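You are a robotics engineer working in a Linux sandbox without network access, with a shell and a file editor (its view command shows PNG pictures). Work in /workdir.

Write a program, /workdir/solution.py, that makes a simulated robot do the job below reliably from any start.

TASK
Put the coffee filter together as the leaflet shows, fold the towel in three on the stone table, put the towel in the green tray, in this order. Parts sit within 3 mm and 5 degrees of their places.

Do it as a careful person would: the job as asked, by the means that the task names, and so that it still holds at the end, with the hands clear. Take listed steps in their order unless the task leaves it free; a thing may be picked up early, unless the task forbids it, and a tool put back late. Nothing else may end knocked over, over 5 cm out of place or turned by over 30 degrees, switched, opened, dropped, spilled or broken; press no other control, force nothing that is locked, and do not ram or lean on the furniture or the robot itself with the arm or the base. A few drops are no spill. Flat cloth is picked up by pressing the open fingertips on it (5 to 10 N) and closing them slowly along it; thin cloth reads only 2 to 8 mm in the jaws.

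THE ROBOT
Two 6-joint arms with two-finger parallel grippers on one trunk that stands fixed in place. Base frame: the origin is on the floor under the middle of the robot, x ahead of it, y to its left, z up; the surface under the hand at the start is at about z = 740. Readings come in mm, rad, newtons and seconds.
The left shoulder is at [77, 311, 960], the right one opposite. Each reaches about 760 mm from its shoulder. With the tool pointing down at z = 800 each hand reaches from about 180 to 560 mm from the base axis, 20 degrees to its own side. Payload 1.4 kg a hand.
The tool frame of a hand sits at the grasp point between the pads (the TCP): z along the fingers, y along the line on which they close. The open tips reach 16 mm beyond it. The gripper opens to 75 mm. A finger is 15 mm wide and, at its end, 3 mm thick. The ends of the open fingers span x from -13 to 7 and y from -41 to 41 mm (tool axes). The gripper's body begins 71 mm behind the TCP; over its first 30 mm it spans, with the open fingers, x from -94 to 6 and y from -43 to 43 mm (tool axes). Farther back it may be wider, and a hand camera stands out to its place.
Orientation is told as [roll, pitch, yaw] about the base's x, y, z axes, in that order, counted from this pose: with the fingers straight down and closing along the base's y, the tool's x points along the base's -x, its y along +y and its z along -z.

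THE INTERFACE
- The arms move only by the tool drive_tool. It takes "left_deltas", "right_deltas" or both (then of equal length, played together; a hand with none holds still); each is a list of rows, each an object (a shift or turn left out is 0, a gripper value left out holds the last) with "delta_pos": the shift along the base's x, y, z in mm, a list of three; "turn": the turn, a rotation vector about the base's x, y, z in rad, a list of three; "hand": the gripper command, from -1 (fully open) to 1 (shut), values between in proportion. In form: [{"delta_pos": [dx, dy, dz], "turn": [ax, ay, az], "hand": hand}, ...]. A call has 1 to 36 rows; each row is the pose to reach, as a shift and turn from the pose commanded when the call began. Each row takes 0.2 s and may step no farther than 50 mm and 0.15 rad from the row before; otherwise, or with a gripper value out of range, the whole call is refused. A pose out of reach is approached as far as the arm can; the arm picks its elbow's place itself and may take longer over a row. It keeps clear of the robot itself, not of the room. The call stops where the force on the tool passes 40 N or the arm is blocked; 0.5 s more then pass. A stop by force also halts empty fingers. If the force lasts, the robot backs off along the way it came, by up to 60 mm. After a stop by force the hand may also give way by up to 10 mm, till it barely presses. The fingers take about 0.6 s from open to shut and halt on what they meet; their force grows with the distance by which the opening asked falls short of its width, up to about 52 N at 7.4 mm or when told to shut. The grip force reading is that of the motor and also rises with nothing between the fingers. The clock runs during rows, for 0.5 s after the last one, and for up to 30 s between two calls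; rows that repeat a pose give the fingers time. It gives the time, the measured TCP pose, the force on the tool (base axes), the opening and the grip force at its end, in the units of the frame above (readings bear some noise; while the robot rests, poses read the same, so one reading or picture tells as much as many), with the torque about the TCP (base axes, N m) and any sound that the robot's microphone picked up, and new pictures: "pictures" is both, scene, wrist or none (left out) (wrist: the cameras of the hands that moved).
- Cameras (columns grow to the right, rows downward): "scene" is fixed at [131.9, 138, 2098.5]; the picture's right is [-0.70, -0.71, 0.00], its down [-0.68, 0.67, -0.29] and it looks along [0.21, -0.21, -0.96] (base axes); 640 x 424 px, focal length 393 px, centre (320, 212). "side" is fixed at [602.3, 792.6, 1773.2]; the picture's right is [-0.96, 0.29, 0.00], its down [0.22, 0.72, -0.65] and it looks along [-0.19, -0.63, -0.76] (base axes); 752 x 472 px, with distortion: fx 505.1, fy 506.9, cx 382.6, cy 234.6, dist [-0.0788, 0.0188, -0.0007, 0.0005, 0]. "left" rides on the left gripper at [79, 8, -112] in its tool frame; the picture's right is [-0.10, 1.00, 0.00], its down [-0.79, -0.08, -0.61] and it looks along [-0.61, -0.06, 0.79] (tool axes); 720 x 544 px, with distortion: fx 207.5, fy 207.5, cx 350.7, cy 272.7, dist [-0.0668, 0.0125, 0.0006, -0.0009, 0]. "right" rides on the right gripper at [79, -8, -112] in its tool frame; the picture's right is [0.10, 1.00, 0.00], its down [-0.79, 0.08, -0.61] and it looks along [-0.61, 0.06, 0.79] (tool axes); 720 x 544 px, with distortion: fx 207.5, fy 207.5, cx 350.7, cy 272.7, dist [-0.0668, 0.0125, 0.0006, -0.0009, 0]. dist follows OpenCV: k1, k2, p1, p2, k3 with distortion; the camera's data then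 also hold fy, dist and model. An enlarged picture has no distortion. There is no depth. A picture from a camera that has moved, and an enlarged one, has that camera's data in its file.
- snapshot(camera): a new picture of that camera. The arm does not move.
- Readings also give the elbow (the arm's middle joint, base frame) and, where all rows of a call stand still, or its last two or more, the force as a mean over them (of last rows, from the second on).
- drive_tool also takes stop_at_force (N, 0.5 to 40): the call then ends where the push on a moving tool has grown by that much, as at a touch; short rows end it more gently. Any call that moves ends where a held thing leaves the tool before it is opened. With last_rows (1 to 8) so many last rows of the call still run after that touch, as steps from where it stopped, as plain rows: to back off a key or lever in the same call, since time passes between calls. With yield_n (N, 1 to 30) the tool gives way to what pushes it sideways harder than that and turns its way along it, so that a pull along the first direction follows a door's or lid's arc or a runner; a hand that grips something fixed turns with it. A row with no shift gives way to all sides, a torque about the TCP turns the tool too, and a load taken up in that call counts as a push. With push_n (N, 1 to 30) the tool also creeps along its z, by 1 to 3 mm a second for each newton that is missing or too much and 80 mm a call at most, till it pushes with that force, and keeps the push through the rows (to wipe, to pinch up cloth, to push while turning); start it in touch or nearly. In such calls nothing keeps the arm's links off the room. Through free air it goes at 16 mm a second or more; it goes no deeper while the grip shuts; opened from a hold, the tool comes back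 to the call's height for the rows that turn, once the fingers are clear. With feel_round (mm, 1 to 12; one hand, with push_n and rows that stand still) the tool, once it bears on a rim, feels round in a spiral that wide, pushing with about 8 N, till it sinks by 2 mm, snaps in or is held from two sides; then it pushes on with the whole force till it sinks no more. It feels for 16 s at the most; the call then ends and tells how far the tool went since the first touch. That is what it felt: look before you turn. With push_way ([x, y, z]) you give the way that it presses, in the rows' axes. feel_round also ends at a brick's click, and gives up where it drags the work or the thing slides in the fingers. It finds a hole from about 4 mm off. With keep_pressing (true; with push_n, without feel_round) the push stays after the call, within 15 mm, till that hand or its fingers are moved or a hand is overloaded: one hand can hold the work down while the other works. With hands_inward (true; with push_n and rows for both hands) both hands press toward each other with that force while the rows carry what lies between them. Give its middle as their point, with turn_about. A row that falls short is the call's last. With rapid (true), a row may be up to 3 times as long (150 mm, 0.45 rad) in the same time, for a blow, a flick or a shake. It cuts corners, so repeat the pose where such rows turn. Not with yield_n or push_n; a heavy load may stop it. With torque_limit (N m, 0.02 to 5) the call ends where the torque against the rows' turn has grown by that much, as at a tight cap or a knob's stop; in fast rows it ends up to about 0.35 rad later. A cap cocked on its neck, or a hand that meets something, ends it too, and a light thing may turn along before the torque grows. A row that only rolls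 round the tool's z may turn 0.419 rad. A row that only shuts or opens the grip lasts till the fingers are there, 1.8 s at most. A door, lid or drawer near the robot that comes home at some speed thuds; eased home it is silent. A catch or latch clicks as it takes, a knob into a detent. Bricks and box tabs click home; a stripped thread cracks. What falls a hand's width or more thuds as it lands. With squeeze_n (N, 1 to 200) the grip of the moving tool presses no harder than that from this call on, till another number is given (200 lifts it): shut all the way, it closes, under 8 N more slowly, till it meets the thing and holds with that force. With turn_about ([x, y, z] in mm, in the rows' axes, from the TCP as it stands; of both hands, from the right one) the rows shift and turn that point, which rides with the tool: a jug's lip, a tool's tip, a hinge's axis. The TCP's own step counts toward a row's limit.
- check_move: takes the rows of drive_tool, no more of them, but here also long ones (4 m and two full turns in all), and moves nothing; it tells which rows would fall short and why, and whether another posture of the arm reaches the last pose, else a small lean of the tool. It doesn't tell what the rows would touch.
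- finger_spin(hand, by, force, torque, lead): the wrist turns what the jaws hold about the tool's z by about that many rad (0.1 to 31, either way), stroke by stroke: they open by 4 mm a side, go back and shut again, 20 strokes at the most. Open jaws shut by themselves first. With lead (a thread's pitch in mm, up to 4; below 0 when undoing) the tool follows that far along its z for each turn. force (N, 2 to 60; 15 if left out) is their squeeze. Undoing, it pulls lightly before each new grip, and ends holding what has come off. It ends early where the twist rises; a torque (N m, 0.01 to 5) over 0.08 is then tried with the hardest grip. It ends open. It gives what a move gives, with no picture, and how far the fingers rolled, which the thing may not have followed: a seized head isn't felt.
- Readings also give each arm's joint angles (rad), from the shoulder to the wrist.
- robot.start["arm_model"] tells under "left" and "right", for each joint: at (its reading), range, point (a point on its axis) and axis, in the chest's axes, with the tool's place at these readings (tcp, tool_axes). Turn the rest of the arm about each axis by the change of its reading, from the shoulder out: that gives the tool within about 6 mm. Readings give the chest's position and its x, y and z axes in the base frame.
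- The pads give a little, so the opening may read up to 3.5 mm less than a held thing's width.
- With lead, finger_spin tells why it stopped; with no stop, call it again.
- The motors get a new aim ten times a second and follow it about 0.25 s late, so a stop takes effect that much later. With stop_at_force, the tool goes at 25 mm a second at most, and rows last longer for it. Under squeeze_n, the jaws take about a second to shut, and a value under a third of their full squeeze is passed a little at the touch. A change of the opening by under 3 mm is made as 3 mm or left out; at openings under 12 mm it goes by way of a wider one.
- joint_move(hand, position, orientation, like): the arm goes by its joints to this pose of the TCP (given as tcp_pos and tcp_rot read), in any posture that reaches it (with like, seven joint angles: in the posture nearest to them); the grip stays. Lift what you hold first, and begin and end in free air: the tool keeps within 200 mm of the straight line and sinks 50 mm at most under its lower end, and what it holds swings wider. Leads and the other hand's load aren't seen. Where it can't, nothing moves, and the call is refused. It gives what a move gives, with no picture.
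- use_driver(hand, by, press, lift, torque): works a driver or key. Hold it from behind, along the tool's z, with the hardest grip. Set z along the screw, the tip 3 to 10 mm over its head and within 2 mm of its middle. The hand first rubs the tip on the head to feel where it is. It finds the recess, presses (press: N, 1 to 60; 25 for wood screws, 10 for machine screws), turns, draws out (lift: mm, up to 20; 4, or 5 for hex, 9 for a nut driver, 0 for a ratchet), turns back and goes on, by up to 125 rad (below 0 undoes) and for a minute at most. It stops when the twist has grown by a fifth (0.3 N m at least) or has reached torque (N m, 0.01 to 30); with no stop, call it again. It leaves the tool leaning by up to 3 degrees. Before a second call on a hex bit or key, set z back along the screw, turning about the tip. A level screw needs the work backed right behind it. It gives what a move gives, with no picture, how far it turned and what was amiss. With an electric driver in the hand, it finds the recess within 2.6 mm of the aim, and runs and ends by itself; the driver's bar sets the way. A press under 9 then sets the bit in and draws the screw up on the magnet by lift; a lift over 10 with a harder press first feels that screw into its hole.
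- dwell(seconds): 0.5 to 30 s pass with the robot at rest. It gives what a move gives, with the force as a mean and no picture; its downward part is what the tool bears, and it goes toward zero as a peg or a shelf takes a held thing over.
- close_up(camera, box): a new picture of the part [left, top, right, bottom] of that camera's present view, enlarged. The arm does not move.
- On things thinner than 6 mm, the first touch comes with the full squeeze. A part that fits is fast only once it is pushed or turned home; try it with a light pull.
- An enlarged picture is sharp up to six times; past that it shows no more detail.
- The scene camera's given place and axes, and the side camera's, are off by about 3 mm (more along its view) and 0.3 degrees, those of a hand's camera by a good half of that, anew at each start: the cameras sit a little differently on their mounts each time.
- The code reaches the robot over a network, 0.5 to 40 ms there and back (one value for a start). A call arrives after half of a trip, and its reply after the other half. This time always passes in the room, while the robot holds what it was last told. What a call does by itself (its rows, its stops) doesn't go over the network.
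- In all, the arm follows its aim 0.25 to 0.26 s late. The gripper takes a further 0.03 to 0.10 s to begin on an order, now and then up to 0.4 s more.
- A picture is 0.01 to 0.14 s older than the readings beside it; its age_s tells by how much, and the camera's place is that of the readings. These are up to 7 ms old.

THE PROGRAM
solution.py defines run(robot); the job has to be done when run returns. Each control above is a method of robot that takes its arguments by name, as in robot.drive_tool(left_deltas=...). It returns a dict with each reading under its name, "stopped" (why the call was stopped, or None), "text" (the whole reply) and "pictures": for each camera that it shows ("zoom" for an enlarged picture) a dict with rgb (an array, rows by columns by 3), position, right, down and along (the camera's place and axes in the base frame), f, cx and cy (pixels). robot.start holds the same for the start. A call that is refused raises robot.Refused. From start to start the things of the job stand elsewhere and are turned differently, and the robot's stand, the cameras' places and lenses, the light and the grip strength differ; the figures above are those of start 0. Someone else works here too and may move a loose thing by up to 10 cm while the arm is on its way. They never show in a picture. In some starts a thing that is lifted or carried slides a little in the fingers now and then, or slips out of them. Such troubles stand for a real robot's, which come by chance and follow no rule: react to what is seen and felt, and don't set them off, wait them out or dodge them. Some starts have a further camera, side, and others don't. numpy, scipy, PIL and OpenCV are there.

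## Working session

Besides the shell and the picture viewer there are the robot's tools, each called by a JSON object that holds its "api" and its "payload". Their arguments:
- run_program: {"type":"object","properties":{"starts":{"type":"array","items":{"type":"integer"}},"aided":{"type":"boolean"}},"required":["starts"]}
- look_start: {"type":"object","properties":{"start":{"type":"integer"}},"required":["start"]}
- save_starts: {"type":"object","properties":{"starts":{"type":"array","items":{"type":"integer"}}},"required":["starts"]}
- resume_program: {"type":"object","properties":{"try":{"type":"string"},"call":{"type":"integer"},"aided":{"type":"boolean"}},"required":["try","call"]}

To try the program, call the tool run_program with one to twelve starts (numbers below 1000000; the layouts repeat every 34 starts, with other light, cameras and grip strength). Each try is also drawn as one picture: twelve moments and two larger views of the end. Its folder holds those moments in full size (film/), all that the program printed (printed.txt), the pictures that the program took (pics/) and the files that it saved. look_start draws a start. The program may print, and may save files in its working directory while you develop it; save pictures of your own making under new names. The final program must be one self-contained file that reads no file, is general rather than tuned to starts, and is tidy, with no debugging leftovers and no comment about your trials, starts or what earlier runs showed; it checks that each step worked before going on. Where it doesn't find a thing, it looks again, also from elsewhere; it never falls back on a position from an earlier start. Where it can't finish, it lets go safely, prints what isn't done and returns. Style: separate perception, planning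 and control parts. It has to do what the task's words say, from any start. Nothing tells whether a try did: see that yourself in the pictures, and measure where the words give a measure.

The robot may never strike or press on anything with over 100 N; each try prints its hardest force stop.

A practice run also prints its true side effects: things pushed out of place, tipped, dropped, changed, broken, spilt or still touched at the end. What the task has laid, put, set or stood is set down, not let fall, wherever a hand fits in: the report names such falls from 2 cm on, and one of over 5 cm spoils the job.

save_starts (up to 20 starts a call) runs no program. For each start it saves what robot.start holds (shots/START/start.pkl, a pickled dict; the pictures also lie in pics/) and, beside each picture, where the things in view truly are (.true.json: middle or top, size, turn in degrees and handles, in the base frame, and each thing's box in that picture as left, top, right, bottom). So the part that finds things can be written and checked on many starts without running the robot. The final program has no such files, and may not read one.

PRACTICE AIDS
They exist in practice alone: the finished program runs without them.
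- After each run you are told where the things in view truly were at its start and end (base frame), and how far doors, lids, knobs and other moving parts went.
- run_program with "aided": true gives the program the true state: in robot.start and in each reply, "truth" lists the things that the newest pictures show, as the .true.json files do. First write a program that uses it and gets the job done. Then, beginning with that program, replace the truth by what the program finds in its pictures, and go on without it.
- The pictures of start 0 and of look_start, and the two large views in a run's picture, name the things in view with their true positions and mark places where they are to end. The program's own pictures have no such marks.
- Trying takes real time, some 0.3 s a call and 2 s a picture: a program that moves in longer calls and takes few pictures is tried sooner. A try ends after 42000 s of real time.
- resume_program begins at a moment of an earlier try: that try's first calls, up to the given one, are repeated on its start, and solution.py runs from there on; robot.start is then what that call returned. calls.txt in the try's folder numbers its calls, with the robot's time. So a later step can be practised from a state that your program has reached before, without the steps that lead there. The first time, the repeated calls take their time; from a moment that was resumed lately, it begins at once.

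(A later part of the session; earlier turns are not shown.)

```bash
cd /workdir && cat src/a_head.py src/b_geometry.py src/d_room.py
```

```text
"""Assemble the coffee filter, fold the towel in three and lay it in the green tray.

Lengths are in mm, angles in rad, and places in the robot's base frame.
"""
import copy
import itertools

import cv2
import numpy as np
from scipy import ndimage
from scipy.spatial.transform import Rotation

TABLE_Z = 740.0
BOARD_SIZE, BOARD_Z = (300.0, 130.0), TABLE_Z + 8
TRAY_SIZE, TRAY_RIM_Z, TRAY_FLOOR_Z = (340.0, 180.0), TABLE_Z + 22, TABLE_Z + 4
TOWEL_LENGTH, TOWEL_WIDTH = 420.0, 280.0
FULL_OPENING, FINGERTIP = 75.0, np.array([-3.0, 0.0, 16.0])
SIDES = ("left", "right")
UP = np.array([0.0, 0.0, 1.0])


class Failure(Exception):
    """A step could not be done."""


# ======================================================================== geometry

def unit(v):
    v = np.asarray(v, float)
    return v / max(np.linalg.norm(v), 1e-12)


def norm(v):
    return float(np.linalg.norm(v))


def by_worth(entry):
    return entry[0]


def rotation(vector):
    return cv2.Rodrigues(np.asarray(vector, float))[0]


def rotvec(matrix):
    return Rotation.from_matrix(matrix).as_rotvec()


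def turn_onto(a, b):
    """The least rotation that takes the direction a to the direction b."""
    return rotation(unit(np.cross(a, b)) * np.arctan2(norm(np.cross(a, b)), a @ b))


def attitude(roll=0.0, pitch=0.0, yaw=0.0):
    """Tool axes (columns) for angles counted from the fingers-down pose."""
    angles = np.stack(np.broadcast_arrays(roll, pitch, yaw), -1).astype(float)
    turns = Rotation.from_euler("xyz", angles.reshape(-1, 3)).as_matrix()
    return turns.reshape(angles.shape[:-1] + (3, 3)) * [-1.0, 1.0, -1.0]


def yaw_of(axes):
    return angle_of(axes[:2, 1]) - np.pi / 2


def heading(angle):
    return np.stack([np.cos(angle), np.sin(angle)], -1)


def angle_of(v):
    return np.arctan2(np.asarray(v)[..., 1], np.asarray(v)[..., 0])


def wrap(angle, period=2 * np.pi):
    return (angle + period / 2) % period - period / 2


def left_of(v):
    return np.asarray(v)[..., 1::-1] * [-1, 1]


def at(xy, z):
    xy = np.asarray(xy, float)
    return np.stack(np.broadcast_arrays(xy[..., 0], xy[..., 1], z), -1)


def fit(errors, x, mean, spread, scale, rounds=5):
    """Robust least squares: errors far beyond scale count little; x keeps near mean within spread."""
    x, spread = np.array(x, float), np.asarray(spread, float)
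    for _ in range(rounds):
        e = errors(x)
        jacobian = np.array([(errors(x + step) - e) / 1e-4 for step in 1e-4 * np.diag(spread)])
        weighted = jacobian / (scale ** 2 + e * e)
        x -= spread * np.linalg.solve(weighted @ jacobian.T + np.eye(len(x)), weighted @ e + (x - mean) / spread)
    return x


class Rect:
    """A rectangle on the table: middle, direction of the long side, length and width."""

    def __init__(self, middle, angle, length, width):
        self.middle, self.angle = np.array(middle, float), float(angle)
        self.length, self.width = float(length), float(width)
        self.along, self.across = heading(angle), left_of(heading(angle))

    def point(self, along, across):
        return self.middle + np.multiply.outer(along, self.along) + np.multiply.outer(across, self.across)

    def local(self, xy):
        return (np.asarray(xy)[..., :2] - self.middle) @ np.c_[self.along, self.across]

    def distance(self, xy):
        """Signed distance from the outline, negative inside."""
        d = np.abs(self.local(xy)) - [self.length / 2, self.width / 2]
        return np.linalg.norm(np.maximum(d, 0), axis=-1) + np.minimum(d.max(axis=-1), 0)

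    def corners(self):
        return np.array([self.point(a * self.length / 2, b * self.width / 2)
                         for a, b in ((-1, -1), (1, -1), (1, 1), (-1, 1))])


class View:
    """A picture with its camera. Pixel (0, 0) is the middle of the first pixel."""

    def __init__(self, picture):
        self.rgb = np.asarray(picture["rgb"])
        self.position = np.array(picture["position"], float)
        self.axes = Rotation.from_matrix(
            np.array([picture["right"], picture["down"], picture["along"]], float)).as_matrix()
        self.focal = np.array([picture["f"], picture.get("fy", picture["f"])], float)
        self.centre = np.array([picture["cx"], picture["cy"]], float) - 0.5
        self.dist = None if picture.get("dist") is None else np.array(picture["dist"], float)
        self.size = np.array(self.rgb.shape[1::-1])

    def moved(self, turn, shift):
        """The same picture with the camera carried along by x -> turn x + shift."""
        other = copy.copy(self)
        other.position, other.axes = turn @ self.position + shift, self.axes @ turn.T
        return other

    def project(self, points):
        q = (np.asarray(points, float) - self.position) @ self.axes.T
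        xy = q[..., :2] / np.maximum(q[..., 2:], 1e-3)
        if self.dist is not None:
            k1, k2, p1, p2, k3 = self.dist
            x, y = xy[..., 0], xy[..., 1]
            r2 = np.minimum(x * x + y * y, 9.0)
            k = 1 + r2 * (k1 + r2 * (k2 + r2 * k3))
            xy = np.stack([x * k + 2 * p1 * x * y + p2 * (r2 + 2 * x * x),
                           y * k + p1 * (r2 + 2 * y * y) + 2 * p2 * x * y], -1)
        return xy * self.focal + self.centre

    def sees(self, points, margin=0):
        u = self.project(points)
        ahead = (np.asarray(points, float) - self.position) @ self.axes[2] > 1
        return ahead & np.all((u >= margin) & (u <= self.size - 1 - margin), axis=-1)

    def rays(self, pixels):
        xy = (np.asarray(pixels, float) - self.centre) / self.focal
        if self.dist is not None:
            xy = cv2.undistortPointsIter(xy.reshape(-1, 1, 2), np.eye(3), self.dist, None, None,
                                         (cv2.TERM_CRITERIA_COUNT, 20, 0)).reshape(xy.shape)
        d = np.concatenate([xy, np.ones_like(xy[..., :1])], -1) @ self.axes
        return d / np.linalg.norm(d, axis=-1, keepdims=True)

    def on_level(self, pixels, z):
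        d = self.rays(pixels)
        return self.position + d * ((z - self.position[2]) / d[..., 2:])


def sample(image, pixels):
    """Bilinear values of an image at pixel positions given as an array of rows by columns by 2."""
    u = np.asarray(pixels, np.float32)
    return cv2.remap(image, u[..., 0], u[..., 1], cv2.INTER_LINEAR)


class Grid:
    """A map of a level patch of the room: rows run along x, columns along y."""

    def __init__(self, middle, half, step):
        self.step, self.count = step, int(2 * half / step) + 1
        self.origin = np.asarray(middle[:2], float) - half

    def world(self, cells):
        return self.origin + np.asarray(cells, float)[..., ::-1] * self.step

    def cells(self, xy):
        return ((np.asarray(xy, float)[..., :2] - self.origin) / self.step)[..., ::-1]

    def points(self):
        return self.world(np.stack(np.meshgrid(*[np.arange(self.count)] * 2), -1))

    def pixels(self, view, z):
        points = at(self.points(), z)
        return np.where(view.sees(points)[..., None], view.project(points), -9)


class Kinematics:
    """One arm's six working joints (swing, three hinges, wrist yaw, roll), from the robot's model."""

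    JOINTS = [0, 1, 3, 4, 5, 6]

    def __init__(self, model, chest_position, chest_axes):
        origin, axes = np.array(chest_position, float), np.array(chest_axes, float)
        self.zero = np.array(model["at"], float)[self.JOINTS]
        self.limits = np.array(model["range"], float)[self.JOINTS]
        self.points = np.array(model["point"], float)[self.JOINTS] @ axes + origin
        self.axes = np.array([unit(a) for a in np.array(model["axis"], float)[self.JOINTS] @ axes])
        self.tcp = np.array(model["tcp"], float) @ axes + origin
        self.tool = Rotation.from_matrix((np.array(model["tool_axes"], float) @ axes).T).as_matrix()
        self.base = self.points[0, :2]
        wrist = self.points[5] + self.axes[5] * ((self.points[4] - self.points[5]) @ self.axes[5])
        self.wrist = (wrist - self.tcp) @ self.tool
        self.shoulder = np.array([norm(self.points[1, :2] - self.base), self.points[1, 2]])
        self.links = np.linalg.norm(np.diff(np.r_[self.points[1:4], [wrist]], axis=0), axis=1)
        self.shape_zero = self.shape(self.tcp, self.tool)
        self.straight_elbow = self.zero[2] - self.shape_zero[2]
        self.signs = np.sign([wrap(self.shape(*self.forward(self.zero + step)) - self.shape_zero)[i]
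                              for i, step in enumerate(0.05 * np.eye(6))])

    def chain(self, q):
        """Tool position and axes, and a point on and the direction of each joint's axis."""
        turn, shift, points, axes = np.eye(3), np.zeros(3), [], []
        for point, axis, angle in zip(self.points, self.axes, q - self.zero):
            points.append(turn @ point + shift)
            axes.append(turn @ axis)
            step = rotation(axis * angle)
            shift, turn = turn @ (point - step @ point) + shift, turn @ step
        return turn @ self.tcp + shift, turn @ self.tool, np.array(points), np.array(axes)

    def forward(self, q):
        return self.chain(q)[:2]

    def bearing(self, xy):
        return angle_of(np.asarray(xy)[..., :2] - self.base)

    def shape(self, position, axes):
        """The angles from link to link for tool poses, elbow up; not a number out of reach."""
        wrist = position + axes @ self.wrist
        swing = self.bearing(wrist)
        outward, fingers = at(heading(swing), 0), axes[..., 2]
        sideways = np.cross(UP, outward)
        hand = np.arctan2(np.sum(fingers * outward, -1), fingers[..., 2])
        upper, fore, last = self.links
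        out = np.linalg.norm(wrist[..., :2] - self.base, axis=-1) - last * np.sin(hand) - self.shoulder[0]
        up = wrist[..., 2] - last * np.cos(hand) - self.shoulder[1]
        cosine = (out ** 2 + up ** 2 - upper ** 2 - fore ** 2) / (2 * upper * fore)
        elbow = np.arccos(np.where(abs(cosine) < 1, cosine, np.nan))
        shoulder = np.arctan2(out, up) - np.arctan2(fore * np.sin(elbow), upper + fore * np.cos(elbow))
        pivot = np.cross(sideways, fingers)
        return np.stack([swing, shoulder, elbow, hand - shoulder - elbow,
                         np.arcsin(np.clip(np.sum(fingers * sideways, -1), -1, 1)),
                         np.arctan2(np.sum(axes[..., 1] * pivot, -1), np.sum(axes[..., 0] * pivot, -1))], -1)

    def forearm(self, position, axes):
        """Points along the forearm for tool poses."""
        swing, shoulder, elbow = np.moveaxis(self.shape(position, axes)[..., :3, None], -2, 0)
        along = self.links[1] * np.array([0.0, 0.25, 0.5, 0.75])
        out = self.shoulder[0] + self.links[0] * np.sin(shoulder) + along * np.sin(shoulder + elbow)
        up = self.shoulder[1] + self.links[0] * np.cos(shoulder) + along * np.cos(shoulder + elbow)
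        return at(self.base + out[..., None] * heading(swing), up)

    def inverse(self, position, axes):
        """Joint angles for tool poses, within the joints' ranges or not."""
        middle = self.limits.mean(axis=1)
        return middle + wrap(self.zero + self.signs * (self.shape(position, axes) - self.shape_zero) - middle)


class ArmErrors:
    """How an arm's true joint angles differ from those read: offsets, play and sag."""

    PLAY = np.radians([0.1, 0.1, 0.05, 0.12, 0.22, 0.2])
    COMPLIANCE = np.radians([0.0, 0.1, 0.05, 0.6, 0.6, 0.0]) / 100
    MEAN = np.r_[np.zeros(6), 1.0, 1.0]
    SPREAD = np.r_[np.radians([1.2, 1.2, 1.2, 3.5, 2.5, 4.0]), 0.7, 1.0]

    def __init__(self, kinematics, values=MEAN):
        self.kinematics, self.values = kinematics, np.array(values)

    def shift(self, q, lean):
        """True minus read angles; lean is the way (-1 to 1) that each motor last pulled."""
        position, axes, points, joint_axes = self.kinematics.chain(q)
        arms = position + axes @ [-35, 0, -95] - points
        moment = arms[:, 0] * joint_axes[:, 1] - arms[:, 1] * joint_axes[:, 0] - [0, 350, 220, 0, 0, 0]
        return self.values[:6] - self.values[6] * self.PLAY * lean + self.values[7] * self.COMPLIANCE * moment

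    def correct(self, view, q, lean):
        """A hand camera's view, moved from where it was read to where it truly is."""
        p0, r0 = self.kinematics.forward(q)
        p1, r1 = self.kinematics.forward(q + self.shift(q, lean))
        return view.moved(r1 @ r0.T, p1 - r1 @ r0.T @ p0)


def correct_scene(view, error):
    """The scene camera's view, shifted by error[:3] and turned by error[3:]."""
    turn = rotation(error[3:])
    return view.moved(turn, view.position + error[:3] - turn @ view.position)


# ======================================================================== perception: the room

def soft(x):
    """0 below -0.5, 1 above 0.5 and a ramp between."""
    return np.clip(x + 0.5, 0, 1)


def disc(radius):
    return cv2.getStructuringElement(cv2.MORPH_ELLIPSE, (2 * int(radius) + 1,) * 2)


def blobs(mask):
    """The connected parts of a mask, the largest first."""
    count, labels, stats, _ = cv2.connectedComponentsWithStats(mask.astype(np.uint8))
    return [labels == i for i in sorted(range(1, count), key=lambda i: -stats[i, cv2.CC_STAT_AREA])[:12]]


def table_colour(view):
    """The colour of the bare table in a picture: that of the brighter half of the work area."""
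    grid = Grid((430, -100), 260, 12)
    pixels = grid.pixels(view, TABLE_Z)
    colours = sample(cv2.GaussianBlur(view.rgb, (0, 0), 1.5), pixels)[pixels[..., 0] >= 0].astype(float) + 1
    if len(colours) < 20:
        colours = view.rgb[::8, ::8].reshape(-1, 3).astype(float) + 1
    return np.median(colours[colours[:, 1] >= np.median(colours[:, 1])], axis=0)


class Colours:
    """What each pixel looks like, judged against the table's colour."""

    def __init__(self, view, table=None, blur=0.8):
        table = table_colour(view) if table is None else table
        self.relative = cv2.GaussianBlur(view.rgb.astype(np.float32), (0, 0), blur) / table.astype(np.float32)
        log = np.log(self.relative + 0.03)
        self.red, self.blue, self.light = log[..., 0] - log[..., 1], log[..., 2] - log[..., 1], log[..., 1]
        self.table = (soft((0.10 - abs(self.red)) / 0.08) * soft((0.13 - abs(self.blue)) / 0.08)
                      * soft((self.light + 0.8) / 0.3))
        self.tray = soft((-self.red - 0.25) / 0.4)
        self.board = soft((self.red - 0.12) / 0.16) * soft((-self.light - 0.15) / 0.3)


SLABS = {"tray": (TRAY_SIZE, TRAY_RIM_Z, 25.0), "board": (BOARD_SIZE, BOARD_Z, 8.0)}


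def slab_outline(name, place, eye):
    """Points on the straight edges that bound the tray or the board as seen from eye.

    Gives them in the slab's own frame, with the edges' outward normals.
    """
    (length, width), top, corner = SLABS[name]
    eye = Rect(place[:2], place[2], length, width).local(eye)
    points, normals = [], []
    for normal, reach, span in (((1, 0), length, width), ((-1, 0), length, width),
                                ((0, 1), width, length), ((0, -1), width, length)):
        normal = np.array(normal, float)
        z = TABLE_Z + 0.5 if eye @ normal > reach / 2 else top - 0.5
        for s in np.arange(corner - span / 2, span / 2 - corner, 8.0):
            points.append(at(normal * reach / 2 + left_of(normal) * s, z))
            normals.append(at(normal, 0))
    return np.array(points), np.array(normals)


def placed(points, place):
    return points @ rotation([0, 0, place[2]]).T + at(place, 0)


def match_outline(view, colours, name, place, search):
    """Where a slab's edges show near their expected places: own points, pixels, pixel normals."""
    own, normals = slab_outline(name, place, view.position)
    points = placed(own, place)
    seen = view.sees(points, 6) & (abs(np.linalg.norm(view.project(points) - view.centre, axis=1))
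                                   < 1.7 * view.focal[0])
    own, normals, points = own[seen], normals[seen], points[seen]
    if not len(own):
        return own, np.zeros((0, 2)), np.zeros((0, 2))
    pixels = view.project(points)
    along = view.project(placed(own + np.cross(UP, normals), place)) - pixels
    across = np.c_[-along[:, 1], along[:, 0]] / np.linalg.norm(along, axis=1, keepdims=True)
    across *= np.sign(np.sum((view.project(placed(own + normals, place)) - pixels) * across, 1))[:, None]
    span, offsets = 10, np.arange(-search - 5, search + 5.1, 0.5)
    lines = pixels[:, None] + across[:, None] * offsets[None, :, None]
    slab = np.cumsum(sample(getattr(colours, name), lines), 1) / span
    table = np.cumsum(sample(colours.table, lines), 1) / span
    score = ((2 * slab[:, span:-span] - slab[:, :-2 * span] - slab[:, 2 * span:])
             * (table[:, 2 * span:] - table[:, span:-span] > 0.25))
    good, best = score.max(1) > 0.4, score.argmax(1) + span
    tint = sample(colours.relative[..., 0] - colours.relative[..., 1], lines) * (1 if name == "board" else -1)
    near = best[:, None] + np.arange(-5, 6)
    drop = np.maximum(-np.take_along_axis(np.diff(tint, axis=1), near, 1), 0) ** 2 + 1e-9
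    shift = np.sum(drop * (offsets[near] + 0.25), 1) / drop.sum(1)
    return own[good], (pixels + across * shift[:, None])[good], across[good]


def outline_error(view, place, match):
    own, pixels, across = match
    return np.sum((view.project(placed(own, place)) - pixels) * across, 1)


def find_slab(view, name):
    """The place (x, y, direction) of the tray or the board in a picture from above, or None."""
    (length, width), top, _ = SLABS[name]
    colours, grid = Colours(view), Grid((430, -100), 560, 5)
    pixels = grid.pixels(view, top)
    slab, table = sample(getattr(colours, name), pixels), sample(colours.table, pixels)
    reach = int(length / 2 + 50) // grid.step
    local = np.stack(np.meshgrid(*[np.arange(-reach, reach + 1)] * 2), -1)[..., ::-1] * grid.step
    best, place = 0.0, None
    for angle in np.radians(np.arange(-90, 90, 4)):
        distance = Rect((0, 0), angle, length, width).distance(local)
        inside, around = (distance < 0).astype(np.float32), ((distance > 4) & (distance < 30)).astype(np.float32)
        score = (cv2.filter2D(slab - 0.5 * table, -1, inside / inside.sum(), borderType=cv2.BORDER_CONSTANT)
                 + cv2.filter2D(0.5 * table - slab, -1, around / around.sum(), borderType=cv2.BORDER_CONSTANT))
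        _, value, _, cell = cv2.minMaxLoc(score)
        if value > best:
            best, place = value, np.r_[grid.world(cell), angle]
    if best < 0.45:
        return None
    for search in (8, 4, 3):
        match = match_outline(view, colours, name, place, search)
        if len(match[0]) < 20:
            return None
        place = fit(lambda x: outline_error(view, x, match), place, place, [10, 10, 0.1], 1.0)
    return place


def calibrate(kinematics, scene_views, hand_shots, places):
    """Both arms' errors and the scene camera's error, from views of the tray and the board.

    hand_shots are (view, side, joint readings, lean); places are the slabs' rough places.
    Also gives the slabs' places and the misfit of each camera's edge points.
    """
    names = list(places)
    cameras = ["scene"] * len(scene_views) + [side for _, side, _, _ in hand_shots]
    colours = [Colours(view) for view in scene_views + [shot[0] for shot in hand_shots]]
    mean = np.r_[ArmErrors.MEAN, ArmErrors.MEAN, np.zeros(9), np.concatenate([places[name] for name in names])]
    spread = np.r_[ArmErrors.SPREAD, ArmErrors.SPREAD, 3, 3, 5, [0.005] * 3, [0.5] * 3, [30, 30, 0.1] * len(names)]

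    def unpack(x):
        arms = {side: ArmErrors(kinematics[side], x[8 * i:8 * i + 8]) for i, side in enumerate(SIDES)}
        views = ([correct_scene(view, x[16:22]) for view in scene_views]
                 + [arms[side].correct(view, q, lean) for view, side, q, lean in hand_shots])
        return arms, views, dict(zip(names, x[25:].reshape(-1, 3)))

    def errors(x):
        _, views, slabs = unpack(x)
        edge_bias = dict(zip(SIDES + ("scene",), x[22:25]))
        return [np.concatenate([outline_error(view, slabs[name], match[name]) for name in names]) - edge_bias[camera]
                for view, match, camera in zip(views, matches, cameras)]

    x = mean
    for search, scale in ((40, 16.0), (25, 8.0), (12, 4.0), (6, 2.5), (4, 2.0)):
        _, views, slabs = unpack(x)
        matches = [{name: match_outline(view, tint, name, slabs[name], 5 if camera == "scene" else search)
                    for name in names} for view, tint, camera in zip(views, colours, cameras)]
        weights = [3.0 if camera == "scene" else 1.0 for camera in cameras]
        x = fit(lambda x: np.concatenate([w * e for w, e in zip(weights, errors(x))]), x, mean, spread / 2, scale, 3)
    misfit = {camera: np.abs(np.concatenate([e for e, c in zip(errors(x), cameras) if c == camera]))
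              for camera in set(cameras)}
    arms, _, slabs = unpack(x)
    return arms, x[16:22], slabs, misfit
```

```bash
cd /workdir && cat src/e_towel.py src/f_plan.py src/fb_plan_towel.py
```

```text
# ======================================================================== perception: the towel

STRIPE_INSET = 21.5


def towel_pattern(a, b):
    """The towel's redness a mm in from a long edge and b mm in from a short one."""
    lines = np.maximum(soft((4 - abs(wrap(a - 20, 40))) / 4), soft((4 - abs(wrap(b - 52, 40))) / 4) * (b > 30))
    stripe = soft((7.5 - abs(b - STRIPE_INSET)) / 4)
    return np.maximum(0.52 * lines, stripe) * soft(a / 4) * soft(b / 4)


def steps_from(mask, cell):
    """For each cell of a mask, the length in cells of the way to it from one of them."""
    steps, reached = np.zeros(mask.shape), np.zeros(mask.shape, np.uint8)
    reached[cell] = 1
    kernels = [cv2.getStructuringElement(shape, (3, 3)) for shape in (cv2.MORPH_CROSS, cv2.MORPH_RECT)]
    for count in itertools.count(1):
        grown = cv2.dilate(reached, kernels[count % 2]) & mask
        if np.array_equal(grown, reached):
            return steps
        steps[grown > reached], reached = count, grown


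class Edge:
    """A place on the towel's outline or at the end of a stripe, with the way out of the cloth there."""

    def __init__(self, point, outward, corner=0.0, body=None, stripe=None):
        self.point, self.outward = np.array(point, float), unit(outward)
        self.corner, self.body, self.stripe = corner, body, stripe
        self.bare, self.partner, self.breadth = 1.0, None, 40.0

    @property
    def flat(self):
        """Whether this is a corner of the towel that lies flat."""
        return self.corner > 0.58


class Cloth:
    """The towel as a picture shows it, mapped onto the table."""

    def __init__(self, view, middle, half, ignore, table=None):
        self.grid = Grid(middle, half, 1.5)
        colours = Colours(view, table, 1.0)
        pixels = self.grid.pixels(view, TABLE_Z + 2)
        red = sample((colours.red + 0.4 * colours.blue) * soft((colours.relative[..., 0] - 0.25) / 0.15), pixels)
        wood = cv2.dilate(cv2.morphologyEx((red > 0.14).astype(np.uint8), cv2.MORPH_OPEN, disc(15)), disc(4))
        self.red = np.where(wood | ignore(self.grid.points()), 0, red).astype(np.float32)
        self.seen = (pixels[..., 0] >= 0) & (wood == 0)
        lines = cv2.morphologyEx((self.red > 0.3).astype(np.uint8), cv2.MORPH_OPEN, np.ones((2, 2), np.uint8))
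        closed = cv2.morphologyEx(np.pad(lines, 25), cv2.MORPH_CLOSE, disc(19))[25:-25, 25:-25]
        self.mask = ndimage.binary_fill_holes(max(blobs(closed) + [closed < 0], key=lambda b: self.red[b].sum()))
        self.area = self.mask.sum() * self.grid.step ** 2
        self.points = self.grid.points()[self.mask]
        self.ends, self.tips = [], []
        if self.area > 3000:
            self.middle = self.points.mean(axis=0)
            self.ends = self.stripe_ends()
            for edge in self.ends:
                beyond = edge.point + np.outer([10, 16, 22], edge.outward)
                edge.bare = 1 - float(self.values(self.mask, beyond).mean())
            self.tips = self.outline_tips()

    def hems(self):
        """The short edges that show whole with both corners flat, each as its left and right corner.

        Left and right are as seen from the cloth's side.
        """
        return [(a, a.partner) for a in self.ends
                if a.flat and a.partner.flat and abs(a.stripe - TOWEL_WIDTH) < 22
                and a.body @ left_of(a.outward) > 0 > a.partner.body @ left_of(a.partner.outward)]

    def box(self):
        """The smallest rectangle round the towel."""
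        middle, size, angle = cv2.minAreaRect(self.points.astype(np.float32))
        return Rect(middle, np.radians(angle) + np.pi / 2 * (size[1] > size[0]), max(size), min(size))

    def values(self, image, xy):
        xy = np.asarray(xy, float)
        return sample(image.astype(np.float32), self.grid.cells(xy.reshape(-1, xy.shape[-2], 2))).reshape(xy.shape[:-1])

    def stripes(self):
        """The middle line of each visible piece of the dark stripes."""
        dark = cv2.morphologyEx((self.mask & (self.red > 0.76)).astype(np.uint8), cv2.MORPH_OPEN, disc(1))
        for piece in blobs(dark):
            window = ndimage.find_objects(piece.astype(int))[0]
            mask, xy = piece[window].astype(np.uint8), self.grid.points()[window]
            if mask.sum() * self.grid.step ** 2 < 220:
                break
            steps = steps_from(mask, tuple(np.argwhere(mask)[0]))
            steps = steps_from(mask, np.unravel_index(steps.argmax(), steps.shape)) // 4
            line = np.array([xy[(steps == k) & (mask > 0)].mean(axis=0) for k in range(int(steps.max()) + 1)])
            if len(line) >= 6:
                yield line[2:-2]
            else:
                middle = xy[mask > 0].mean(axis=0)
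                yield middle + np.outer([-1, 1], np.linalg.svd(xy[mask > 0] - middle, full_matrices=False)[2][0])

    def stripe_ends(self):
        ends = []
        for line in self.stripes():
            pair = []
            for path in (line, line[::-1]):
                outward = unit(path[0] - path[min(5, len(path) - 1)])
                ray = path[0] + np.outer(np.arange(0, 30, 0.5), outward)
                pair.append(self.corner_at(ray[np.argmax(self.values(self.red, ray) < 0.55)], outward))
            way = np.r_[[pair[0].point], line[1:-1:2], [pair[1].point]]
            pair[0].stripe = pair[1].stripe = float(np.linalg.norm(np.diff(way, axis=0), axis=1).sum())
            pair[0].partner, pair[1].partner = pair[::-1]
            ends += pair
        return ends

    def corner_at(self, point, outward):
        """A stripe's end, with how well the pattern there fits that of a corner of the towel."""
        a, b = (v.ravel() for v in np.meshgrid(np.arange(3.0, 70, 2), np.r_[3:11:2, 33:66:2]))
        pattern = towel_pattern(a, b)
        pattern = unit(pattern - pattern.mean())
        poses = list(itertools.product((1, -1), np.arange(-0.2, 0.21, 0.05), (-4, -2, 0, 2, 4), (-2, 0, 2)))
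        hand, turn, inward, aside = np.array(poses, float).T[..., None]
        out = heading(angle_of(outward) + turn)
        xy = point - out * (a + inward)[..., None] + left_of(out) * (hand * (b - STRIPE_INSET + aside))[..., None]
        red = np.minimum(self.values(self.red, xy), 0.6)
        red -= red.mean(axis=1, keepdims=True)
        scores = red @ pattern / (np.linalg.norm(red, axis=1) + 0.2)
        best = scores.argmax()
        return Edge(point, outward, float(scores[best]), left_of(outward) * hand[best, 0])

    def tip(self, direction, among=None):
        """The place that stands out farthest this way: a flat corner if one lies there."""
        points = self.points if among is None else self.points[among]
        point = points[np.argmax(points @ direction)]
        corners = [edge for edge in self.ends if edge.flat and edge.bare > 0.5 and norm(edge.point - point) < 42]
        if corners:
            return max(corners, key=lambda edge: edge.corner)
        near = self.points[np.linalg.norm(self.points - point, axis=1) < 45]
        edge = Edge(point, point - near.mean(axis=0))
        edge.breadth = len(near) * self.grid.step ** 2 / 45
        return edge

    def outline_tips(self):
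        """The places that stand out farthest, all round."""
        tips = []
        for tip in map(self.tip, heading(np.arange(16) * np.pi / 8)):
            if all(norm(tip.point - other.point) > 35 for other in tips):
                tips.append(tip)
        return tips


# ======================================================================== planning: ways for the hands

CAMERA = np.array([79.0, 0.0, -112.0])
HAND_BALLS = np.array([(-3, 0, 5), (-25, 0, -30), (-42, 0, -114), CAMERA, (-44, 0, -150), (-44, 0, -200),
                       (-44, 0, -240)], float)
BALL_RADII = np.array([30, 35, 65, 28, 42, 45, 45, 40, 40, 40, 40], float)
TRAVEL_Z = 935.0


def arm_balls(arm, position, axes):
    """The middles of the balls that cover the hand, its camera and the forearm."""
    hand = position[..., None, :] + np.swapaxes(axes @ HAND_BALLS.T, -1, -2)
    return np.concatenate([hand, arm.kinematics.forearm(position, axes)], axis=-2)


def outside(*excesses):
    """The distance from a box, given by how far a point lies beyond each of its faces."""
    excess = np.array(np.broadcast_arrays(*excesses))
    return np.linalg.norm(np.maximum(excess, 0), axis=0) + np.minimum(excess.max(axis=0), 0)


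class Room:
    """The space on and over the table. The tray and the board stand side by side along its front edge."""

    def __init__(self, tray, board, posts=()):
        self.tray, self.board, self.posts = tray, board, list(posts)
        frame = Rect((tray.middle + board.middle) / 2, angle_of(board.middle - tray.middle) - np.pi / 2, 0, 0)
        self.table = Rect(frame.point(65, 0), frame.angle, 500, norm(board.middle - tray.middle) + 500)

    def floor_space(self, xy):
        """How far points on the table are from its bounds and from all that stands on it."""
        return np.min([-self.table.distance(xy), self.tray.distance(xy), self.board.distance(xy),
                       self.post_space(xy)], axis=0)

    def post_space(self, xy):
        return np.min([np.linalg.norm(xy[..., :2] - post[:2], axis=-1) - post[2] for post in self.posts], axis=0)

    def ball_space(self, arm, balls):
        """The least gap between an arm's balls and the table, leaflet, walls, own stand and posts."""
        x, y, z = np.moveaxis(balls, -1, 0)
        along, across = np.moveaxis(self.table.local(balls), -1, 0)
        gaps = [z - TABLE_Z + 1000 * (np.arange(len(BALL_RADII)) < 2), 470 - along, outside(265 - along, z - 1020),
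                across + self.table.width / 2 + 15, outside(x - 150, abs(y) - 420, z - 850)]
        for px, py, radius, top in self.posts + [(*arm.kinematics.base, 62.0, 1000.0)]:
            gaps.append(outside(np.hypot(x - px, y - py) - radius, z - top))
        return np.min(np.min(gaps, axis=0) - BALL_RADII, axis=-1)


def stance(xy, z, yaw, roll=0.0):
    """Where the fingertips are, and how the hand is turned and rolled; its tilt is left to the planner."""
    return np.array([xy[0], xy[1], z, yaw, roll], float)


class Route:
    """Tool poses that take the fingertips of one or both hands, in step, through their stances.

    lack is the most by which a pose falls short of room or reach. With an endless step only the
    stances themselves are judged.
    """

    TILTS = np.arange(-0.5, 1.31, 0.05)
    MARGIN = 14.0

    def __init__(self, room, arms, ways, step=45.0, best_tilt=0.1):
        self.room, self.arms, self.best_tilt = room, arms, best_tilt
        rows, first_tilts = {}, {}
        for side in ways:
            position, axes = arms[side].aim
            roll, pitch, yaw = Rotation.from_matrix(axes * [-1, 1, -1]).as_euler("xyz")
            rows[side], first_tilts[side] = [np.r_[position + axes @ FINGERTIP, yaw, roll]], -pitch
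        for goals, size in zip(zip(*ways.values()), np.broadcast_to(step, len(next(iter(ways.values()))))):
            moves = [goal - rows[side][-1] for side, goal in zip(ways, goals)]
            count = int(np.ceil(max(max(norm(move[:3]) / size, 375 * norm(move[3:]) / size, 0.5) for move in moves)))
            for side, move in zip(ways, moves):
                rows[side] += [rows[side][-1] + move * (i + 1) / count for i in range(count)]
        self.poses, self.tilts, self.lack = {}, {}, 0.0
        for side in ways:
            self.choose_tilts(side, np.array(rows[side][1:]), first_tilts[side], 1000 / np.max(step))
        left, right = (arm_balls(arms[side], *self.poses.get(side, arms[side].aim)) for side in SIDES)
        gaps = np.linalg.norm(left[..., None, :] - right[..., None, :, :], axis=-1) - BALL_RADII - BALL_RADII[:, None]
        self.arm_gap = np.nanmin(gaps)
        self.lack = max(self.lack, self.MARGIN + 3 - self.arm_gap)

    def choose_tilts(self, side, stances, first, stiffness):
        """The smoothest outward tilts near the best one with which the arm reaches the stances and keeps clear."""
        arm = self.arms[side]
        axes = attitude(stances[:, 4:], -self.TILTS, stances[:, 3:4])
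        positions = stances[:, None, :3] - axes @ FINGERTIP
        lack = np.nan_to_num(np.maximum(self.MARGIN - self.room.ball_space(arm, arm_balls(arm, positions, axes)), 0))
        lack += 3.0 * ~arm.reaches(positions, axes) + 100.0 * ~arm.reaches(positions, axes, 0.0)
        change = stiffness * (self.TILTS[:, None] - self.TILTS) ** 2
        total, links = stiffness * (self.TILTS - first) ** 2, []
        for cost in 10 * lack + abs(self.TILTS - self.best_tilt):
            links.append(np.argmin(total + change, axis=1))
            total = np.min(total + change, axis=1) + cost
        chosen = [int(total.argmin())]
        for link in links[:0:-1]:
            chosen.insert(0, link[chosen[0]])
        index = np.arange(len(stances)), np.array(chosen)
        self.poses[side], self.tilts[side] = (positions[index], axes[index]), self.TILTS[chosen]
        self.lack = max(self.lack, float(lack[index].max()))

    def paths(self, openings=None):
        return {side: [(p, r, openings and openings[side]) for p, r in zip(*poses)]
                for side, poses in self.poses.items()}


# ======================================================================== planning: the towel

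HANG_Z = TABLE_Z + TOWEL_LENGTH + 30
THIRD = TOWEL_LENGTH / 3
OTHER = {"left": "right", "right": "left"}


class Pinch:
    """A pinch at the towel's outline.

    The outer finger lands beside the cloth, a little lower than the inner one, which lands on it.
    A narrow tip is taken between both fingers.
    """

    GAP, BITE, ROLL, INSET = 10.0, 32.0, 0.05, 16.0

    def __init__(self, edge, yaw):
        self.edge, self.yaw = edge, yaw
        outer = edge.outward @ left_of(heading(yaw))
        if abs(outer) < 0.6:
            self.width, self.roll, self.xy = 62.0, 0.0, edge.point - 24 * edge.outward
        else:
            bite = self.BITE + (0 if edge.flat else 6)
            self.width, self.roll = self.GAP + bite, -self.ROLL * np.sign(outer)
            self.xy = edge.point - edge.outward * (bite - self.GAP) / 2
            if edge.flat:
                self.xy = self.xy - edge.body * (STRIPE_INSET - self.INSET)

    def at(self, z):
        return stance(self.xy, z, self.yaw, self.roll)

    def way(self):
        return [self.at(z) for z in (TRAVEL_Z, TABLE_Z + 45, TABLE_Z + 10)]


class TowelPlanner:
    """Chooses where to take the towel, and its ways over the lane between the tray and the board."""

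    def __init__(self, room, rig):
        self.room, self.rig, self.arms = room, rig, rig.arms
        self.missed = []
        self.lane = self.find_lane()

    def fits(self, ways, step=np.inf):
        route = Route(self.room, self.arms, ways, step)
        return route.lack <= 0 and (step == np.inf or route.arm_gap > 60 or self.rig.is_clear(route.paths()))

    def abreast(self, places, lane=None):
        """Ways of both hands side by side through places (along, aside, z, span)."""
        lane = lane or self.lane
        return {side: [stance(lane.point(along, aside + arm.sign * span / 2), z, lane.angle)
                       for along, aside, z, span in places] for side, arm in self.arms.items()}

    def alone(self, side, places):
        """A way of one hand through places (along, toward its own side, z)."""
        arm = self.arms[side]
        points = [(self.lane.point(along, arm.sign * aside), z) for along, aside, z in places]
        return {side: [stance(xy, z, arm.kinematics.bearing(xy)) for xy, z in points]}

    def first_fit(self, choices, step=np.inf):
        ways = next((ways for ways in choices if self.fits(ways, step)), None)
        if ways is None:
            raise Failure("the hands have no room to lay the towel")
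        return ways

    def find_lane(self):
        """The roomiest strip for the towel; its middle is where the far edge is to lie."""
        table, lanes = self.room.table, []
        along = np.arange(-2 * THIRD - 20, 21, 20.0)
        for far, aside, turn in itertools.product(range(45, 130, 20), range(-150, 151, 10), (0, -0.08, 0.08)):
            lane = Rect(table.point(far, aside), table.angle + turn, 0, 0)
            points = lane.point(along, 0 * along)
            lane.width = 2 * min(self.room.tray.distance(points).min(), self.room.board.distance(points).min())
            if lane.width > TOWEL_WIDTH + 20:
                lanes.append((min(lane.width, 400) - 0.25 * abs(lane.middle[1]) - 200 * abs(turn) - 0.3 * abs(far - 85),
                              lane))
        span = TOWEL_WIDTH - 2 * Pinch.BITE
        places = (30, 0, HANG_Z, span), (10, 0, TABLE_Z, span + 40), (-2 * THIRD, 0, TABLE_Z, span)
        return next((lane for _, lane in sorted(lanes, key=lambda entry: -entry[0])[:150]
                     if self.fits(self.abreast(places, lane))), None)

    def pinches(self, side, edge, exact=False):
        """The pinches that this hand can make at an edge, the best first."""
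        arm, found = self.arms[side], []
        bearing = arm.kinematics.bearing(edge.point)
        slants = {0: 0.0} if exact else {0: 0.0, 0.5: 0.5, -0.5: 0.5}
        if edge.breadth < 36:
            slants = {np.pi / 2: 0.0, np.pi / 2 + 0.4: 0.3, np.pi / 2 - 0.4: 0.3, 0: 0.6}
        for slant, flip in itertools.product(slants, (0, np.pi)):
            pinch = Pinch(edge, bearing + wrap(angle_of(edge.outward) - np.pi / 2 + slant + flip - bearing))
            fingers = pinch.xy + np.outer([-1, 1], left_of(heading(pinch.yaw))) * (pinch.width / 2 + 5)
            if abs(pinch.yaw - bearing) < 2.0 and self.room.floor_space(fingers).min() > 5:
                route = Route(self.room, self.arms, {side: [pinch.at(TABLE_Z)]}, np.inf)
                if route.lack <= 0:
                    found.append((route.tilts[side][-1] + slants[slant] + 0.2 * abs(pinch.yaw - bearing), pinch))
        return [pinch for _, pinch in sorted(found, key=lambda entry: entry[0])]

    def pinch_at(self, side, edge):
        return next((pinch for pinch in self.pinches(side, edge) if self.fits({side: pinch.way()}, 60.0)), None)

    def first_pinch(self, cloth):
        """The hand and the pinch most likely to take the towel by one corner alone."""
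        def worth(choice):
            side, edge = choice
            striped = any(norm(end.point - edge.point) < 40 for end in cloth.ends)
            far = norm(edge.point - self.arms[side].kinematics.base)
            return (edge.flat + 0.4 * striped - edge.breadth / 40 + norm(edge.point - cloth.middle) / 150
                    - max(far - 520, 0) / 200 + 0.2 * (side == "left")
                    - sum(norm(edge.point - point) < 30 for point in self.missed))

        for side, edge in sorted(itertools.product(SIDES, cloth.tips), key=worth, reverse=True):
            pinch = self.pinch_at(side, edge)
            if pinch:
                return side, pinch
        raise Failure("no hand can take the towel where it lies")

    def hem_pinches(self, hem):
        """Untwisted pinches at both corners of a hem that lies away from the robot, or None."""
        pinches = {}
        for side, edge in zip(SIDES, hem):
            yaw = angle_of(edge.outward * self.arms[side].sign) - np.pi / 2
            pinches[side] = next((p for p in self.pinches(side, edge, True) if abs(wrap(p.yaw - yaw)) < 0.1), None)
        if all(pinches.values()) and self.fits({side: pinches[side].way() for side in SIDES}, 60.0):
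            return pinches
        return None

    def gather(self, stances, z, span):
        """Ways from these stances up and round, till the hands stand abreast over the lane."""
        left, right = (stances[side] for side in SIDES)
        middle, apart = (left + right)[:2] / 2, (left - right)[:2]
        turn = wrap(self.lane.angle + np.pi / 2 - angle_of(apart))
        level = max(left[2], right[2], TABLE_Z + 170)
        ways = {side: [np.r_[start[:2], max(start[2], TABLE_Z + 70), start[3:]]] for side, start in stances.items()}
        for u in (0.05, 0.35, 0.7, 1.0):
            half = heading(angle_of(apart) + u * turn) * (norm(apart) + u * (span - norm(apart))) / 2
            for side, start in stances.items():
                xy = middle + u * (self.lane.point(-90, 0) - middle) + self.arms[side].sign * half
                ways[side].append(stance(xy, level + u * (z - level), start[3] + u * (self.lane.angle - start[3]),
                                         (1 - u) * start[4]))
        return ways

    def tail_way(self, side):
        """A way that lets the towel hang from one hand and lays its lower end out toward the other."""
        def way(along, aside, travel):
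            return self.alone(side, [(along + u * travel[0], aside + u * travel[1], z)
                                     for u, z in ((0, TABLE_Z + 490), (0.25, TABLE_Z + 455), (1, TABLE_Z + 250))])

        def roomy(stances):
            return self.room.post_space(stances).min() > 80 and self.room.table.distance(stances).max() < -45

        ways = (way(along, aside, travel) for along in (-30, -70, -110) for aside in (-70, -40, 0, -100)
                for travel in ((-190, 190), (-220, 150), (-150, 220), (-240, 100), (-100, 240)))
        return self.first_fit(ways for ways in ways if roomy(np.array(ways[side])))

    def points_way(self, span):
        """Ways that lay down the two points that hang from the taut diagonal."""
        return self.first_fit(self.abreast([(near + 210, aside, TABLE_Z + 275, span), (near, aside, TABLE_Z + 65, span)])
                              for near in (-250, -220, -190) for aside in (-50, -70, -30, -90, -110)
                              if self.room.table.distance(self.lane.point(near, 0)) < -45)
```

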